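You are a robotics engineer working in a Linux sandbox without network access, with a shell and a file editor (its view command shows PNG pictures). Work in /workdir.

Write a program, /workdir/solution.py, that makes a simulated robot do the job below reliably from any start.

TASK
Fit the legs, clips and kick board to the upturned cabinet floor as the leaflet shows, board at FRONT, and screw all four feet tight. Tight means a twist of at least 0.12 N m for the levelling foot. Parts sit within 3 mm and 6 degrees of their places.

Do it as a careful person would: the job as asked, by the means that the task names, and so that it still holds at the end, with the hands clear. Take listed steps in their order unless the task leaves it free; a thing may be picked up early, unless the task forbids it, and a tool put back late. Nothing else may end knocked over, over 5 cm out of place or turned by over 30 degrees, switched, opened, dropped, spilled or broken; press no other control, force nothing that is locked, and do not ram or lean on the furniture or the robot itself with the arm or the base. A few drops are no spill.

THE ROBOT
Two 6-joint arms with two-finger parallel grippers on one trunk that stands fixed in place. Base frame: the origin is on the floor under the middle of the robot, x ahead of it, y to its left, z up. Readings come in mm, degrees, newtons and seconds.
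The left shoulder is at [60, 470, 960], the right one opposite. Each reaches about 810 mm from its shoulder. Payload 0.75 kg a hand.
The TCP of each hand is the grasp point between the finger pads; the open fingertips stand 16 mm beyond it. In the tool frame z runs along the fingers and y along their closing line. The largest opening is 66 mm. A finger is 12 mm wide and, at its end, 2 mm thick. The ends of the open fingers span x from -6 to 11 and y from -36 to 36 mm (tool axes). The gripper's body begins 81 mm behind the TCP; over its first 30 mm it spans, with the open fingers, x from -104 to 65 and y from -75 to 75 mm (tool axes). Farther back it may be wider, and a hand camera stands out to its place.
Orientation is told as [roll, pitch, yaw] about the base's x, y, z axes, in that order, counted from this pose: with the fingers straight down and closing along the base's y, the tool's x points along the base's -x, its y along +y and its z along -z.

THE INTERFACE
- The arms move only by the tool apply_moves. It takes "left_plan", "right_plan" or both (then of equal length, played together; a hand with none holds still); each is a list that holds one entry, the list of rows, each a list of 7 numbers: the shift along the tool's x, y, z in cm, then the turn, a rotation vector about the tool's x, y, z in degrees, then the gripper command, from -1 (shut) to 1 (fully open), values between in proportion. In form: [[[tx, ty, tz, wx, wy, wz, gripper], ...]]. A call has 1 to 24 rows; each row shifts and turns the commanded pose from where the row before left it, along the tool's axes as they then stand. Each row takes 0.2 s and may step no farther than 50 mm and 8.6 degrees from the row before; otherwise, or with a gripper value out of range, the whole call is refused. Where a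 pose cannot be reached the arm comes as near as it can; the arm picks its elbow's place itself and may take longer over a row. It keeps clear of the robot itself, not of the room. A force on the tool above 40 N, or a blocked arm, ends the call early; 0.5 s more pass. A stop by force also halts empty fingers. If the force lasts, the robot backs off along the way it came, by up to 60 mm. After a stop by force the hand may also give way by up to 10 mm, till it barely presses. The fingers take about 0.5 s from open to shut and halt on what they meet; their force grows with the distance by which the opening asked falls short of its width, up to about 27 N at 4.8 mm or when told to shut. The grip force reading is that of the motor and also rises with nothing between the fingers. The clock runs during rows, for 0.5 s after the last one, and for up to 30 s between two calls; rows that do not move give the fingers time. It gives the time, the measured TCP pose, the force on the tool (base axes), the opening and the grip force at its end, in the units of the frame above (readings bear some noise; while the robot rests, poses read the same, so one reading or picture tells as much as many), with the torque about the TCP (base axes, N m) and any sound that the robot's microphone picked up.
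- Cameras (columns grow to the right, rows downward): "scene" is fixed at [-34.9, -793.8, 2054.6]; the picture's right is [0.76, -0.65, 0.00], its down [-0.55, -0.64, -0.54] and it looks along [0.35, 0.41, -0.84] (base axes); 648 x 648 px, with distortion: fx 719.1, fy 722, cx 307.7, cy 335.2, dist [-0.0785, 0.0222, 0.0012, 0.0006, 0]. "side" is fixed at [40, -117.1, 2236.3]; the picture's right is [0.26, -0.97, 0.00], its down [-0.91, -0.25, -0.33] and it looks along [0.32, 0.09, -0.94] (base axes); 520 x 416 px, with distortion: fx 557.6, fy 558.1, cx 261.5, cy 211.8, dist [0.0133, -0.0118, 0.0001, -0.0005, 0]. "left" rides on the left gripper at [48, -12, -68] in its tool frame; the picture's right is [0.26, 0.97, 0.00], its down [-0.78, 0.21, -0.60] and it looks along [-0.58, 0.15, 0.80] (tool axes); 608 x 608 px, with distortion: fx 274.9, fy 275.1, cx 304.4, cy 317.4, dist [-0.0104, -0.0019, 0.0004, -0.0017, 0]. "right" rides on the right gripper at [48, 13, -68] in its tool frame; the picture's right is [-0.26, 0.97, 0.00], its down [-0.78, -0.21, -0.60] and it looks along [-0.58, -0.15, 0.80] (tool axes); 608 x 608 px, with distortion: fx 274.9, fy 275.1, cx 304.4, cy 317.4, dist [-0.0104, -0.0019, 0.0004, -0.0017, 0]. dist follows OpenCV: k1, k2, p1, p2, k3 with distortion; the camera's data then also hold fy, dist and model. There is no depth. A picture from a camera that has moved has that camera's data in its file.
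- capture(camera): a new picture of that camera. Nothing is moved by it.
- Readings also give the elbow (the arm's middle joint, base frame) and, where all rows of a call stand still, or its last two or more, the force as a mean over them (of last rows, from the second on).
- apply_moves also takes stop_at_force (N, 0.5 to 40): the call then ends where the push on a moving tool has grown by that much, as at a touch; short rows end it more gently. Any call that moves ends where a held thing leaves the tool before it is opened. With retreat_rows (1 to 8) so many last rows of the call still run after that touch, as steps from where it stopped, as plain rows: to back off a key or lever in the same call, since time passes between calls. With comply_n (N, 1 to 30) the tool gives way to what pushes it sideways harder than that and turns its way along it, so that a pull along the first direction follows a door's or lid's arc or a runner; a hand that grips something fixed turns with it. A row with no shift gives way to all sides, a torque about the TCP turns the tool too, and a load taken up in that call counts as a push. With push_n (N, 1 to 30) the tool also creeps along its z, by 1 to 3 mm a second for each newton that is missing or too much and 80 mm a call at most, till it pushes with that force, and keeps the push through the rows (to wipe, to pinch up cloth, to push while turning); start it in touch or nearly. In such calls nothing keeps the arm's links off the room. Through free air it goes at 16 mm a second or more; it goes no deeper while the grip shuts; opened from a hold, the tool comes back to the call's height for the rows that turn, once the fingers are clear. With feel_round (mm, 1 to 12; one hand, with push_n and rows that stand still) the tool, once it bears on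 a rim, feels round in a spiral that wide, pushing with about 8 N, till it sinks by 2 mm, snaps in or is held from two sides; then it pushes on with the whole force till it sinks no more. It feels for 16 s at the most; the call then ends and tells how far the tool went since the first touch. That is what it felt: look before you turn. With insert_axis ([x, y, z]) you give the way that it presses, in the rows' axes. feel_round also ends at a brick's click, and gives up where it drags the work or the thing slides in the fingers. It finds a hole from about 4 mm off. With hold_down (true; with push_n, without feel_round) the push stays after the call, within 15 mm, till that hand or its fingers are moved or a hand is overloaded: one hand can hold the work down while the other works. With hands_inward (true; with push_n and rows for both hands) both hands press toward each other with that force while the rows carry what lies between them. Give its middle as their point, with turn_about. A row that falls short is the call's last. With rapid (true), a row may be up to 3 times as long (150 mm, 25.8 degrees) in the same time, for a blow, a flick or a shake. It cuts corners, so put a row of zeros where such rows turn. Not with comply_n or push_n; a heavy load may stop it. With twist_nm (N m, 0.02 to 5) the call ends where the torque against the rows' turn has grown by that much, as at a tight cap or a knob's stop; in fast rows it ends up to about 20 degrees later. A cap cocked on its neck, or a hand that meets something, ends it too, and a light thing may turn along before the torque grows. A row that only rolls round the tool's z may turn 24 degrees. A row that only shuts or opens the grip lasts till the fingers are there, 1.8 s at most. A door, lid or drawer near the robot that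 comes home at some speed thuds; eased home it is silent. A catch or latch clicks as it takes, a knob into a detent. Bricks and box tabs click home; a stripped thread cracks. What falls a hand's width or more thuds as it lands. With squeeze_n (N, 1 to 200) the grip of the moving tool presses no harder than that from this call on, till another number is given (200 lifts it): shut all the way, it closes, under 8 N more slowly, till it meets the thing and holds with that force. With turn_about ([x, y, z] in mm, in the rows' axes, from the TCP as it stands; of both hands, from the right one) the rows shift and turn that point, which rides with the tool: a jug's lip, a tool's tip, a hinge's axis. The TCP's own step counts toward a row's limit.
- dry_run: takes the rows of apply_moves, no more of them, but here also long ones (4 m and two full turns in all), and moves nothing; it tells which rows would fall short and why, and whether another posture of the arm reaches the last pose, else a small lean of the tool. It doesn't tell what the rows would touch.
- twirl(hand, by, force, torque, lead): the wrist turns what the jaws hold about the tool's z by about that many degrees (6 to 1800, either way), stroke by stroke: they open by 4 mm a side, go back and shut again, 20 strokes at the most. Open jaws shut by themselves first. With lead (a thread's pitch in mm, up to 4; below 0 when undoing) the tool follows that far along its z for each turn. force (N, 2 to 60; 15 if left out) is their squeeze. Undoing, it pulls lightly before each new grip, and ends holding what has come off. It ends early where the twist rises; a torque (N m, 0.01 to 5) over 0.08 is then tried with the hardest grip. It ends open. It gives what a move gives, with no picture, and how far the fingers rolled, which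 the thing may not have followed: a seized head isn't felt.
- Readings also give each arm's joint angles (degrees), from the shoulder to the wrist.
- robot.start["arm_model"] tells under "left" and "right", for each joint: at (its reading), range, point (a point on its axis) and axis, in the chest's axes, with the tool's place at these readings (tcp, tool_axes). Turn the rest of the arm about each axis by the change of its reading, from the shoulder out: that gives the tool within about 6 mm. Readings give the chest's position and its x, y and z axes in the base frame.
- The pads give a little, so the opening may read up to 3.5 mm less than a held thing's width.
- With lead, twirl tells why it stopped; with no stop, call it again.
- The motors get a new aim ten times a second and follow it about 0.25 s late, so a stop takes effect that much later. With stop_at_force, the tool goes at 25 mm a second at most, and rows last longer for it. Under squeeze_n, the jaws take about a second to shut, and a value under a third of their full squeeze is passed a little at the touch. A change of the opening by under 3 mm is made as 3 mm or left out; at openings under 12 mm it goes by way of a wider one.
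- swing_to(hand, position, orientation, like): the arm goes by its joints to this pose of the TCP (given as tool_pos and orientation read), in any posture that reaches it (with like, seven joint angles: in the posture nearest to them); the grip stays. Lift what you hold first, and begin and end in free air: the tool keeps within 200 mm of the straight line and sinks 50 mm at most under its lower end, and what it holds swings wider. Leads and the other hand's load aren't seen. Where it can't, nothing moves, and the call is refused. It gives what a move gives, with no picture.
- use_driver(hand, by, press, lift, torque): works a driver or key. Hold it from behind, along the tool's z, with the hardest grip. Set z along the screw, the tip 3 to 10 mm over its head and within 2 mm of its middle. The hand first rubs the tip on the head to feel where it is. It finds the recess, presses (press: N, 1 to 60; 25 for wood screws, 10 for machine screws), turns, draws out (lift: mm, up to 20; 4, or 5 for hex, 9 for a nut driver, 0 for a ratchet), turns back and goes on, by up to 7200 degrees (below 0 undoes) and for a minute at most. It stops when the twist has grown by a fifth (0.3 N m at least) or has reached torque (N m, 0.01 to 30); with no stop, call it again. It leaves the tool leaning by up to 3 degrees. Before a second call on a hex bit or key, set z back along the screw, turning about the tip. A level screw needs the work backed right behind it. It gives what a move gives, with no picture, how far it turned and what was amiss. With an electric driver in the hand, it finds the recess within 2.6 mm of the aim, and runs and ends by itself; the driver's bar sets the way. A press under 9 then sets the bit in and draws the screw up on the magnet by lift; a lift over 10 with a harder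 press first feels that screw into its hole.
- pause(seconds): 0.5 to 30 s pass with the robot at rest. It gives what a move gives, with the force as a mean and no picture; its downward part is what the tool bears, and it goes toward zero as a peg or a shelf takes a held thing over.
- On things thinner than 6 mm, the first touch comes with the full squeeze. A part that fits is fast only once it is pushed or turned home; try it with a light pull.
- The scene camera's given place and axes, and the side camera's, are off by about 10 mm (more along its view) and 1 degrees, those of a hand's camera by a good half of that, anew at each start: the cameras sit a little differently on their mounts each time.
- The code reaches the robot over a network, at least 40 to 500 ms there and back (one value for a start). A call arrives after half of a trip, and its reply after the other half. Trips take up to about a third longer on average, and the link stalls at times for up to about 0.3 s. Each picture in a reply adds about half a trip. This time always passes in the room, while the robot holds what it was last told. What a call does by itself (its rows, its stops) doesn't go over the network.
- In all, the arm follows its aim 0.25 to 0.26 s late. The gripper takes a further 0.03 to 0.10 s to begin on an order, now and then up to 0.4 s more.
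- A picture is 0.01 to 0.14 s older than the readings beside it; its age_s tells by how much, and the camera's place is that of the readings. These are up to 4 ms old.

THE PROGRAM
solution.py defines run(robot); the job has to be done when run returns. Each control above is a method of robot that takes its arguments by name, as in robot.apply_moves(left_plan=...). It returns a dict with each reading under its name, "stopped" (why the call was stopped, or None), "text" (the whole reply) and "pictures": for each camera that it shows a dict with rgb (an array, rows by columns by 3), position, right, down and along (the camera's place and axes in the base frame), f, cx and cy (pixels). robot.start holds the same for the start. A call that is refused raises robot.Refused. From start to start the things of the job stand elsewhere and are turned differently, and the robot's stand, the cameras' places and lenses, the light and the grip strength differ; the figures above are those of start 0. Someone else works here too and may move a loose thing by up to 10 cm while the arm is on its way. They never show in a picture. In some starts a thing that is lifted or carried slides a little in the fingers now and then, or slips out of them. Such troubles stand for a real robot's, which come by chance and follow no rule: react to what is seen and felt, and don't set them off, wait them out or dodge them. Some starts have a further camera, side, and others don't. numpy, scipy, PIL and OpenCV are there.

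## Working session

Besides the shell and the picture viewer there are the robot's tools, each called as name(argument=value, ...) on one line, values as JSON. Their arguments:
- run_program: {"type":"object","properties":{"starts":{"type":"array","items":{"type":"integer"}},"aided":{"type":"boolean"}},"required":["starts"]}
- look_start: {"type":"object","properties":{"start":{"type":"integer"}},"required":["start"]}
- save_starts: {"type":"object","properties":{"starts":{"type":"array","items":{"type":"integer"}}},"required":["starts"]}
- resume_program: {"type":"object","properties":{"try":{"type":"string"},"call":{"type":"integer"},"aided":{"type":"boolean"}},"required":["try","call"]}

Start 0 reads:
time: 0.0
left_tool_pos: [281.6, 70.5, 1088.8]
left_orientation: [0.7, 0.4, 0.0]
left_force: [0.4, -0.2, -0.2]
left_ft_torque: [-0.03, -0.01, 0.04]
left_width: 66.0
left_grasp_force: 0.1
left_joint angles: [61.0, 22.3, 0.0, 53.6, 0.0, 104.9, 60.9]
left_elbow: [142.1, 321.9, 1215.0]
right_tool_pos: [303.3, -739.7, 1023.0]
right_orientation: [1.6, 1.5, 0.0]
right_force: [0.6, -0.4, 1.0]
right_ft_torque: [0.1, -0.01, -0.04]
right_width: 66.0
right_grasp_force: 0.1
right_joint angles: [-47.9, 2.6, 0.0, 94.0, 0.0, 85.6, -48.0]
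right_elbow: [108.8, -524.0, 1257.1]
chest position: [0.0, -0.1, 960.2]
chest axes: [[1.0, 0.0, 0.0], [0.0, 1.0, 0.0], [0.0, 0.0, 1.0]]
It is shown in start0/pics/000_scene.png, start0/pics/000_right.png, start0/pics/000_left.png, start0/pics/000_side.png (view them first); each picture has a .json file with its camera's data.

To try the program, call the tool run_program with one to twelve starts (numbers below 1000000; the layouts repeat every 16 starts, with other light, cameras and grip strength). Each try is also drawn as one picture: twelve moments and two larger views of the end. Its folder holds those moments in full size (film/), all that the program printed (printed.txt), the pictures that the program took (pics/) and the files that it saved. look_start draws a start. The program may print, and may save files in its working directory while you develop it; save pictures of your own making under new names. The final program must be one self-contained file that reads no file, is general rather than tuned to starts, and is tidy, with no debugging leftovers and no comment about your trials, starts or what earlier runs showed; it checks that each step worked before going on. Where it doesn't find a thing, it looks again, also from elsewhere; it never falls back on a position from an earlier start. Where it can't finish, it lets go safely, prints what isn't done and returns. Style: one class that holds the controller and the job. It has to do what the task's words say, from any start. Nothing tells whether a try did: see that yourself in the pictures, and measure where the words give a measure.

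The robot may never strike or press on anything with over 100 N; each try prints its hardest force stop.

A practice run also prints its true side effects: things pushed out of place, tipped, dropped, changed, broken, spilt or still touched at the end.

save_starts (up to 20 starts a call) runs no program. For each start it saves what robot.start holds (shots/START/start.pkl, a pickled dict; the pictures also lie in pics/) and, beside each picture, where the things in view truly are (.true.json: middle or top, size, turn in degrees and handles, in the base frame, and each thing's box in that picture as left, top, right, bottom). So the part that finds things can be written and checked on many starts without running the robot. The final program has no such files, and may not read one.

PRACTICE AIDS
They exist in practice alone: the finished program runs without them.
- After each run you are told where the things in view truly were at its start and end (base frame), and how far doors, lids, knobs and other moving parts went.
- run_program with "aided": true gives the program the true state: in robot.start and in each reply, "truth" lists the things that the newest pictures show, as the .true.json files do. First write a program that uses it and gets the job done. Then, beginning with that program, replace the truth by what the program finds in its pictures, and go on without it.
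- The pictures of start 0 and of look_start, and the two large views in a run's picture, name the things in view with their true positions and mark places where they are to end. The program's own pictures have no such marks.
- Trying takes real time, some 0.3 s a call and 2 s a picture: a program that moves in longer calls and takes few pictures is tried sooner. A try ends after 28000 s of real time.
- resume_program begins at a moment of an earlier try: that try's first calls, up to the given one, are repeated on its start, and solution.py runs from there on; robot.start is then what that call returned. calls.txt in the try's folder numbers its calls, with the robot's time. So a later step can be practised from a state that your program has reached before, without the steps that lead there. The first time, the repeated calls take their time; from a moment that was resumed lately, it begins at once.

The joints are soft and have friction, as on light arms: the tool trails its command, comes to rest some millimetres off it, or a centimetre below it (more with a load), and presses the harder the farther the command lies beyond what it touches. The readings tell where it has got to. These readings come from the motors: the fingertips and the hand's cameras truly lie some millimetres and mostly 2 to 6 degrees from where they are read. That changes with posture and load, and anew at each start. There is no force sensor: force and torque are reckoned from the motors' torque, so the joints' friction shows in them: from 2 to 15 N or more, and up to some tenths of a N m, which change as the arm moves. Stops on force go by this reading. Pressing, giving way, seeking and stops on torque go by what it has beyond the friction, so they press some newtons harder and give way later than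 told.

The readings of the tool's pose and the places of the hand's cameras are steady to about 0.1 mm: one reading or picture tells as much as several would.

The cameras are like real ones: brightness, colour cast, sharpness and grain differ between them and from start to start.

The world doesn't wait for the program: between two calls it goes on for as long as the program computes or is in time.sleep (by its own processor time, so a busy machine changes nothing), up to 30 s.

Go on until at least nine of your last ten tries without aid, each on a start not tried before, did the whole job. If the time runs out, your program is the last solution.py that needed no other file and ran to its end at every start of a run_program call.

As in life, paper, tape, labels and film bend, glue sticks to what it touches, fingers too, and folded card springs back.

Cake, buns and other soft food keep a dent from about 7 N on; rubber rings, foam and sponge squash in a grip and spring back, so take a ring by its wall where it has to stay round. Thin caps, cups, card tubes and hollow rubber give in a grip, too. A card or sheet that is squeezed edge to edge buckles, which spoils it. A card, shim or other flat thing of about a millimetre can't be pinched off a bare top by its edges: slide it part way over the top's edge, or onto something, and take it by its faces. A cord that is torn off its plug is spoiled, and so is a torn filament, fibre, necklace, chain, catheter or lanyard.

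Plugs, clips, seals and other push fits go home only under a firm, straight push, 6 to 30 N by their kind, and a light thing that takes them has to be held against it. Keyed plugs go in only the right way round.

```bash
cd /workdir; ls -laR . | head -50; cat start0/pics/*.json; nproc; free -g; python3 -c "import numpy, scipy, cv2, PIL; print(numpy.__version__, scipy.__version__, cv2.__version__, PIL.__version__)"
```

```text
.:
total 16
drwxr-xr-x  4 agent agent 4096 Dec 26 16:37 .
drwxr-xr-x 22 root  root  4096 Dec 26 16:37 ..
drwxr-xr-x  2 agent agent 4096 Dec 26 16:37 pics
drwxr-xr-x  3 agent agent 4096 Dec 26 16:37 start0

./pics:
total 8
drwxr-xr-x 2 agent agent 4096 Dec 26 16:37 .
drwxr-xr-x 4 agent agent 4096 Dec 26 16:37 ..

./start0:
total 12
drwxr-xr-x 3 agent agent 4096 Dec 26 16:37 .
drwxr-xr-x 4 agent agent 4096 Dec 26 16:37 ..
drwxr-xr-x 2 agent agent 4096 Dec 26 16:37 pics

./start0/pics:
total 2040
drwxr-xr-x 2 agent agent   4096 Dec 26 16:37 .
drwxr-xr-x 3 agent agent   4096 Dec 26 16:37 ..
-rw-r--r-- 1 agent agent    274 Jan  1  1970 000_left.json
-rw-r--r-- 1 agent agent 564596 Jan  1  1970 000_left.png
-rw-r--r-- 1 agent agent    275 Jan  1  1970 000_right.json
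-rw-r--r-- 1 agent agent 450554 Jan  1  1970 000_right.png
-rw-r--r-- 1 agent agent    275 Jan  1  1970 000_scene.json
-rw-r--r-- 1 agent agent 702386 Jan  1  1970 000_scene.png
-rw-r--r-- 1 agent agent    275 Jan  1  1970 000_side.json
-rw-r--r-- 1 agent agent 340518 Jan  1  1970 000_side.png
{"position": [234.6, 56.6, 1156.6], "right": [-0.2539, 0.9671, 0.0129], "down": [0.7805, 0.197, 0.5933], "along": [0.5713, 0.1607, -0.8049], "f": 274.9, "cx": 304.4, "cy": 317.4, "fy": 275.1, "dist": [-0.0104, -0.0019, 0.0004, -0.0017, 0], "model": "radial", "age_s": 0.043}{"position": [257.2, -729.3, 1092.1], "right": [0.258, 0.966, 0.0202], "down": [0.7909, -0.2231, 0.5697], "along": [0.5549, -0.131, -0.8215], "f": 274.9, "cx": 304.4, "cy": 317.4, "fy": 275.1, "dist": [-0.0104, -0.0019, 0.0004, -0.0017, 0], "model": "radial", "age_s": 0.037}{"position": [-34.9, -793.8, 2054.6], "right": [0.7592, -0.6509, 0.0], "down": [-0.5458, -0.6366, -0.5448], "along": [0.3546, 0.4136, -0.8386], "f": 719.1, "cx": 307.7, "cy": 335.2, "fy": 722.0, "dist": [-0.0785, 0.0222, 0.0012, 0.0006, 0], "model": "radial", "age_s": 0.098}{"position": [40.0, -117.1, 2236.3], "right": [0.2596, -0.9657, 0.0], "down": [-0.9119, -0.2451, -0.3292], "along": [0.3179, 0.0855, -0.9443], "f": 557.6, "cx": 261.5, "cy": 211.8, "fy": 558.1, "dist": [0.0133, -0.0118, 0.0001, -0.0005, 0], "model": "radial", "age_s": 0.098}2
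               total        used        free      shared  buff/cache   available
Mem:               3           0           3           0           0           3
Swap:              0           0           0
2.3.5 1.16.1 4.12.0 12.3.0
```

View /workdir/start0/pics/000_scene.png

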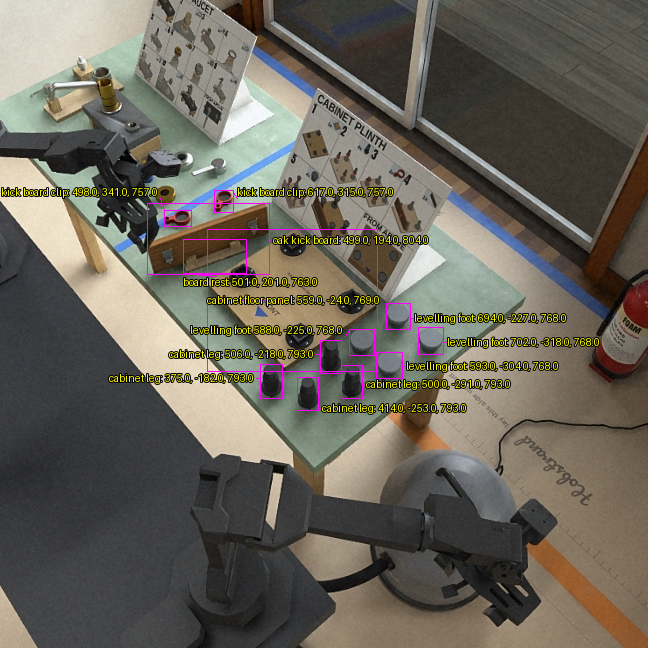

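View /workdir/start0/pics/000_right.png

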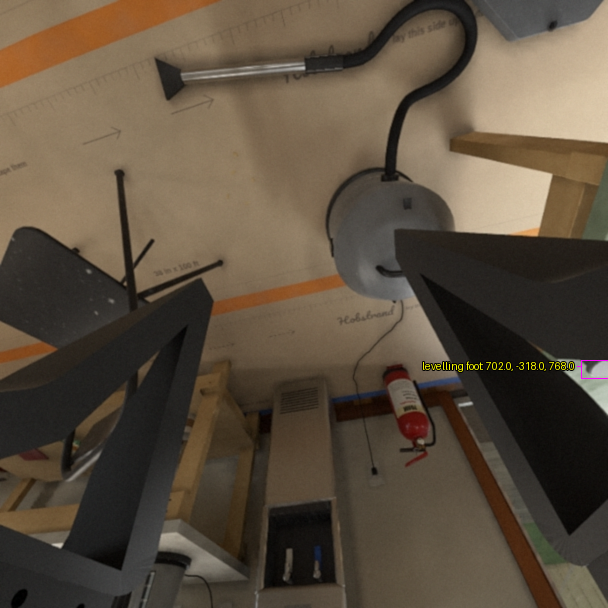

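View /workdir/start0/pics/000_left.png

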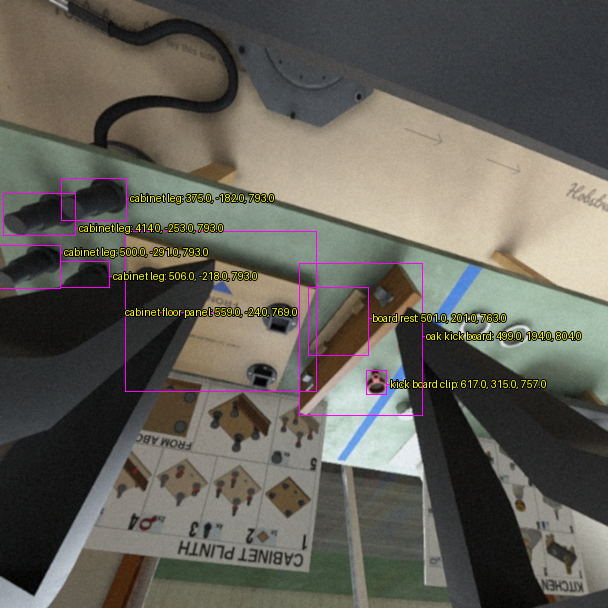

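View /workdir/start0/pics/000_side.png

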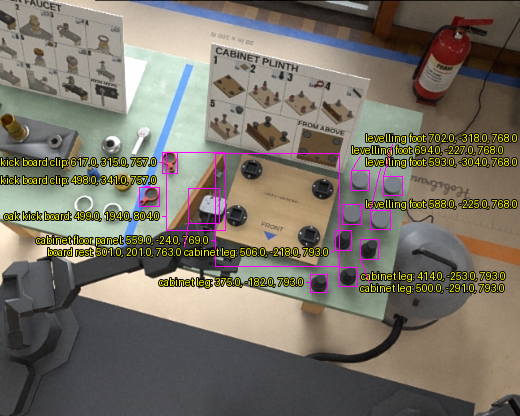

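save_starts(starts=[0,1,2,3,4,5,6,7,8,9,10,11,12,13,14,15])

```text
shots/0: start.pkl, pics/000_scene.true.json, pics/000_right.true.json, pics/000_left.true.json, pics/000_side.true.json
shots/1: start.pkl, pics/000_scene.true.json, pics/000_right.true.json, pics/000_left.true.json, pics/000_side.true.json
shots/2: start.pkl, pics/000_scene.true.json, pics/000_right.true.json, pics/000_left.true.json, pics/000_side.true.json
shots/3: start.pkl, pics/000_scene.true.json, pics/000_right.true.json, pics/000_left.true.json, pics/000_side.true.json
shots/4: start.pkl, pics/000_scene.true.json, pics/000_right.true.json, pics/000_left.true.json, pics/000_side.true.json
shots/5: start.pkl, pics/000_scene.true.json, pics/000_right.true.json, pics/000_left.true.json, pics/000_side.true.json
shots/6: start.pkl, pics/000_scene.true.json, pics/000_right.true.json, pics/000_left.true.json, pics/000_side.true.json
shots/7: start.pkl, pics/000_scene.true.json, pics/000_right.true.json, pics/000_left.true.json, pics/000_side.true.json
shots/8: start.pkl, pics/000_scene.true.json, pics/000_right.true.json, pics/000_left.true.json, pics/000_side.true.json
shots/9: start.pkl, pics/000_scene.true.json, pics/000_right.true.json, pics/000_left.true.json, pics/000_side.true.json
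shots/10: start.pkl, pics/000_scene.true.json, pics/000_right.true.json, pics/000_left.true.json, pics/000_side.true.json
shots/11: start.pkl, pics/000_scene.true.json, pics/000_right.true.json, pics/000_left.true.json, pics/000_side.true.json
shots/12: start.pkl, pics/000_scene.true.json, pics/000_right.true.json, pics/000_left.true.json, pics/000_side.true.json
shots/13: start.pkl, pics/000_scene.true.json, pics/000_right.true.json, pics/000_left.true.json, pics/000_side.true.json
shots/14: start.pkl, pics/000_scene.true.json, pics/000_right.true.json, pics/000_left.true.json, pics/000_side.true.json
shots/15: start.pkl, pics/000_scene.true.json, pics/000_right.true.json, pics/000_left.true.json, pics/000_side.true.json
```

```bash
cd /workdir; ls shots/0 shots/0/pics shots/1/pics; cat shots/0/pics/000_scene.true.json; echo; python3 -c "
import pickle
s=pickle.load(open('shots/0/start.pkl','rb'))
for k,v in s.items():
    if k=='pictures':
        for c,p in v.items(): print(c,{a:(b if a!='rgb' else b.shape) for a,b in p.items()})
    else: print(k,':',v)
"
```

```text
shots/0:
pics
start.pkl

shots/0/pics:
000_left.json
000_left.png
000_left.true.json
000_right.json
000_right.png
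000_right.true.json
000_scene.json
000_scene.png
000_scene.true.json
000_side.json
000_side.png
000_side.true.json

shots/1/pics:
000_left.json
000_left.png
000_left.true.json
000_right.json
000_right.png
000_right.true.json
000_scene.json
000_scene.png
000_scene.true.json
000_side.json
000_side.png
000_side.true.json
{"time_s": 0.0, "things": [{"name": "cabinet floor panel", "centre": [559.0, -24.0, 769.0], "size": [290.0, 260.0, 38.0], "yaw": -92.0, "tilt": 0, "foot_top_z": [750.0, 788.0], "box": [207, 229, 377, 371]}, {"name": "cabinet leg", "centre": [375.0, -182.0, 793.0], "size": [44.0, 43.0, 86.0], "yaw": -89.0, "tilt": 0, "foot_top_z": [750.0, 836.0], "box": [260, 364, 282, 398]}, {"name": "cabinet leg", "centre": [414.0, -253.0, 793.0], "size": [44.0, 43.0, 86.0], "yaw": -71.0, "tilt": 0, "foot_top_z": [750.0, 836.0], "box": [297, 377, 318, 410]}, {"name": "cabinet leg", "centre": [506.0, -218.0, 793.0], "size": [44.0, 43.0, 86.0], "yaw": -86.0, "tilt": 0, "foot_top_z": [750.0, 836.0], "box": [320, 340, 341, 373]}, {"name": "cabinet leg", "centre": [500.0, -291.0, 793.0], "size": [44.0, 43.0, 86.0], "yaw": -103.0, "tilt": 0, "foot_top_z": [750.0, 836.0], "box": [341, 365, 362, 398]}, {"name": "kick board clip", "centre": [498.0, 341.0, 757.0], "size": [40.0, 63.0, 14.0], "yaw": -118.0, "tilt": 0, "foot_top_z": [750.0, 764.0], "box": [164, 210, 191, 226]}, {"name": "kick board clip", "centre": [617.0, 315.0, 757.0], "size": [40.0, 63.0, 14.0], "yaw": -62.0, "tilt": 0, "foot_top_z": [750.0, 764.0], "box": [214, 190, 233, 212]}, {"name": "oak kick board", "centre": [499.0, 194.0, 804.0], "size": [290.0, 30.0, 92.0], "yaw": 165.0, "tilt": 0, "foot_top_z": [758.0, 850.0], "box": [147, 203, 269, 274]}, {"name": "levelling foot", "centre": [588.0, -225.0, 768.0], "size":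 [52.0, 51.0, 36.0], "yaw": -110.0, "tilt": 0, "foot_top_z": [750.0, 786.0], "box": [349, 329, 374, 355]}, {"name": "levelling foot", "centre": [593.0, -304.0, 768.0], "size": [52.0, 51.0, 36.0], "yaw": -95.0, "tilt": 0, "foot_top_z": [750.0, 786.0], "box": [376, 352, 402, 378]}, {"name": "levelling foot", "centre": [694.0, -227.0, 768.0], "size": [52.0, 51.0, 36.0], "yaw": -84.0, "tilt": 0, "foot_top_z": [750.0, 786.0], "box": [386, 303, 410, 329]}, {"name": "levelling foot", "centre": [702.0, -318.0, 768.0], "size": [52.0, 51.0, 36.0], "yaw": -82.0, "tilt": 0, "foot_top_z": [750.0, 786.0], "box": [418, 327, 443, 354]}, {"name": "board rest", "centre": [501.0, 201.0, 763.0], "size": [150.0, 64.0, 26.0], "yaw": 165.0, "tilt": 0, "foot_top_z": [750.0, 776.0], "box": [183, 239, 246, 273]}]}
stopped : None
text : time: 0.0
left_tool_pos: [281.6, 70.5, 1088.8]
left_orientation: [0.7, 0.4, 0.0]
left_force: [0.4, -0.2, -0.2]
left_ft_torque: [-0.03, -0.01, 0.04]
left_width: 66.0
left_grasp_force: 0.1
left_joint angles: [61.0, 22.3, 0.0, 53.6, 0.0, 104.9, 60.9]
left_elbow: [142.1, 321.9, 1215.0]
right_tool_pos: [303.3, -739.7, 1023.0]
right_orientation: [1.6, 1.5, 0.0]
right_force: [0.6, -0.4, 1.0]
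right_ft_torque: [0.1, -0.01, -0.04]
right_width: 66.0
right_grasp_force: 0.1
right_joint angles: [-47.9, 2.6, 0.0, 94.0, 0.0, 85.6, -48.0]
right_elbow: [108.8, -524.0, 1257.1]
chest position: [0.0, -0.1, 960.2]
chest axes: [[1.0, 0.0, 0.0], [0.0, 1.0, 0.0], [0.0, 0.0, 1.0]]
time : 0.0
left_tool_pos : [281.6, 70.5, 1088.8]
left_orientation : [0.7, 0.4, 0.0]
left_force : [0.4, -0.2, -0.2]
left_ft_torque : [-0.03, -0.01, 0.04]
left_width : 66.0
left_grasp_force : 0.1
left_joint angles : [61.0, 22.3, 0.0, 53.6, 0.0, 104.9, 60.9]
left_elbow : [142.1, 321.9, 1215.0]
right_tool_pos : [303.3, -739.7, 1023.0]
right_orientation : [1.6, 1.5, 0.0]
right_force : [0.6, -0.4, 1.0]
right_ft_torque : [0.1, -0.01, -0.04]
right_width : 66.0
right_grasp_force : 0.1
right_joint angles : [-47.9, 2.6, 0.0, 94.0, 0.0, 85.6, -48.0]
right_elbow : [108.8, -524.0, 1257.1]
chest position : [0.0, -0.1, 960.2]
chest axes : [[1.0, 0.0, 0.0], [0.0, 1.0, 0.0], [0.0, 0.0, 1.0]]
scene {'position': array([ -34.9, -793.8, 2054.6]), 'right': array([ 0.7592, -0.6509,  0.    ]), 'down': array([-0.5458, -0.6366, -0.5448]), 'along': array([ 0.3546,  0.4136, -0.8386]), 'f': 719.1, 'cx': 307.7, 'cy': 335.2, 'fy': 722.0, 'dist': array([-0.0785,  0.0222,  0.0012,  0.0006,  0.    ]), 'model': 'radial', 'age_s': 0.098, 'rgb': (648, 648, 3)}
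right {'position': array([ 257.2, -729.3, 1092.1]), 'right': array([0.258 , 0.966 , 0.0202]), 'down': array([ 0.7909, -0.2231,  0.5697]), 'along': array([ 0.5549, -0.131 , -0.8215]), 'f': 274.9, 'cx': 304.4, 'cy': 317.4, 'fy': 275.1, 'dist': array([-0.0104, -0.0019,  0.0004, -0.0017,  0.    ]), 'model': 'radial', 'age_s': 0.037, 'rgb': (608, 608, 3)}
left {'position': array([ 234.6,   56.6, 1156.6]), 'right': array([-0.2539,  0.9671,  0.0129]), 'down': array([0.7805, 0.197 , 0.5933]), 'along': array([ 0.5713,  0.1607, -0.8049]), 'f': 274.9, 'cx': 304.4, 'cy': 317.4, 'fy': 275.1, 'dist': array([-0.0104, -0.0019,  0.0004, -0.0017,  0.    ]), 'model': 'radial', 'age_s': 0.043, 'rgb': (608, 608, 3)}
side {'position': array([  40. , -117.1, 2236.3]), 'right': array([ 0.2596, -0.9657,  0.    ]), 'down': array([-0.9119, -0.2451, -0.3292]), 'along': array([ 0.3179,  0.0855, -0.9443]), 'f': 557.6, 'cx': 261.5, 'cy': 211.8, 'fy': 558.1, 'dist': array([ 0.0133, -0.0118,  0.0001, -0.0005,  0.    ]), 'model': 'radial', 'age_s': 0.098, 'rgb': (416, 520, 3)}
arm_model : {'left': {'at': [60.99, 22.25, 0.0, 53.64, 0.02, 104.89, 60.91], 'range': [[-175.0, 175.0], [-104.0, 70.0], [0.0, 0.0], [2.0, 178.0], [-175.0, 175.0], [-105.0, 126.0], [-175.0, 175.0]], 'point': [[60.0, 470.0, -48.1], [60.0, 470.0, 0.0], [60.0, 470.0, 0.0], [141.8, 322.4, 255.1], [235.9, 152.8, 303.9], [282.9, 68.0, 328.2], [282.2, 69.2, 223.5]], 'axis': [[0.0, 0.0, -1.0], [0.8746, 0.4849, 0.0], [0.0, 0.0, 0.0], [0.8746, 0.4849, 0.0], [-0.4703, 0.8482, -0.2437], [0.8746, 0.4848, -0.0004], [0.007, -0.0118, 0.9999]], 'slides': [False, False, False, False, False, False, False], 'tcp': [281.6, 70.3, 128.5], 'tool_axes': [[-1.0, 0.0007, 0.0062], [0.0008, 0.9999, 0.0118], [-0.0062, 0.0118, -0.9999]]}, 'right': {'at': [-47.94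, 2.56, 0.0, 94.03, -0.04, 85.62, -47.96], 'range': [[-175.0, 175.0], [-104.0, 70.0], [0.0, 0.0], [2.0, 178.0], [-175.0, 175.0], [-105.0, 126.0], [-175.0, 175.0]], 'point': [[60.0, -470.0, -48.0], [60.0, -470.0, 0.0], [60.0, -470.0, 0.0], [108.8, -524.1, 297.0], [241.9, -671.6, 274.1], [308.5, -745.4, 262.6], [305.7, -742.4, 157.9]], 'axis': [[0.0, 0.0, 1.0], [0.7425, 0.6698, 0.0], [0.0, 0.0, 0.0], [0.7425, 0.6698, 0.0], [0.6654, -0.7376, -0.1148], [0.7424, 0.6699, -0.0007], [-0.0264, 0.0282, -0.9993]], 'slides': [False, False, False, False, False, False, False], 'tcp': [303.3, -739.8, 63.0], 'tool_axes': [[-0.9997, 0.0001, 0.0256], [0.0009, 0.9996, 0.0282], [-0.0256, 0.0282, -0.9993]]}}
```

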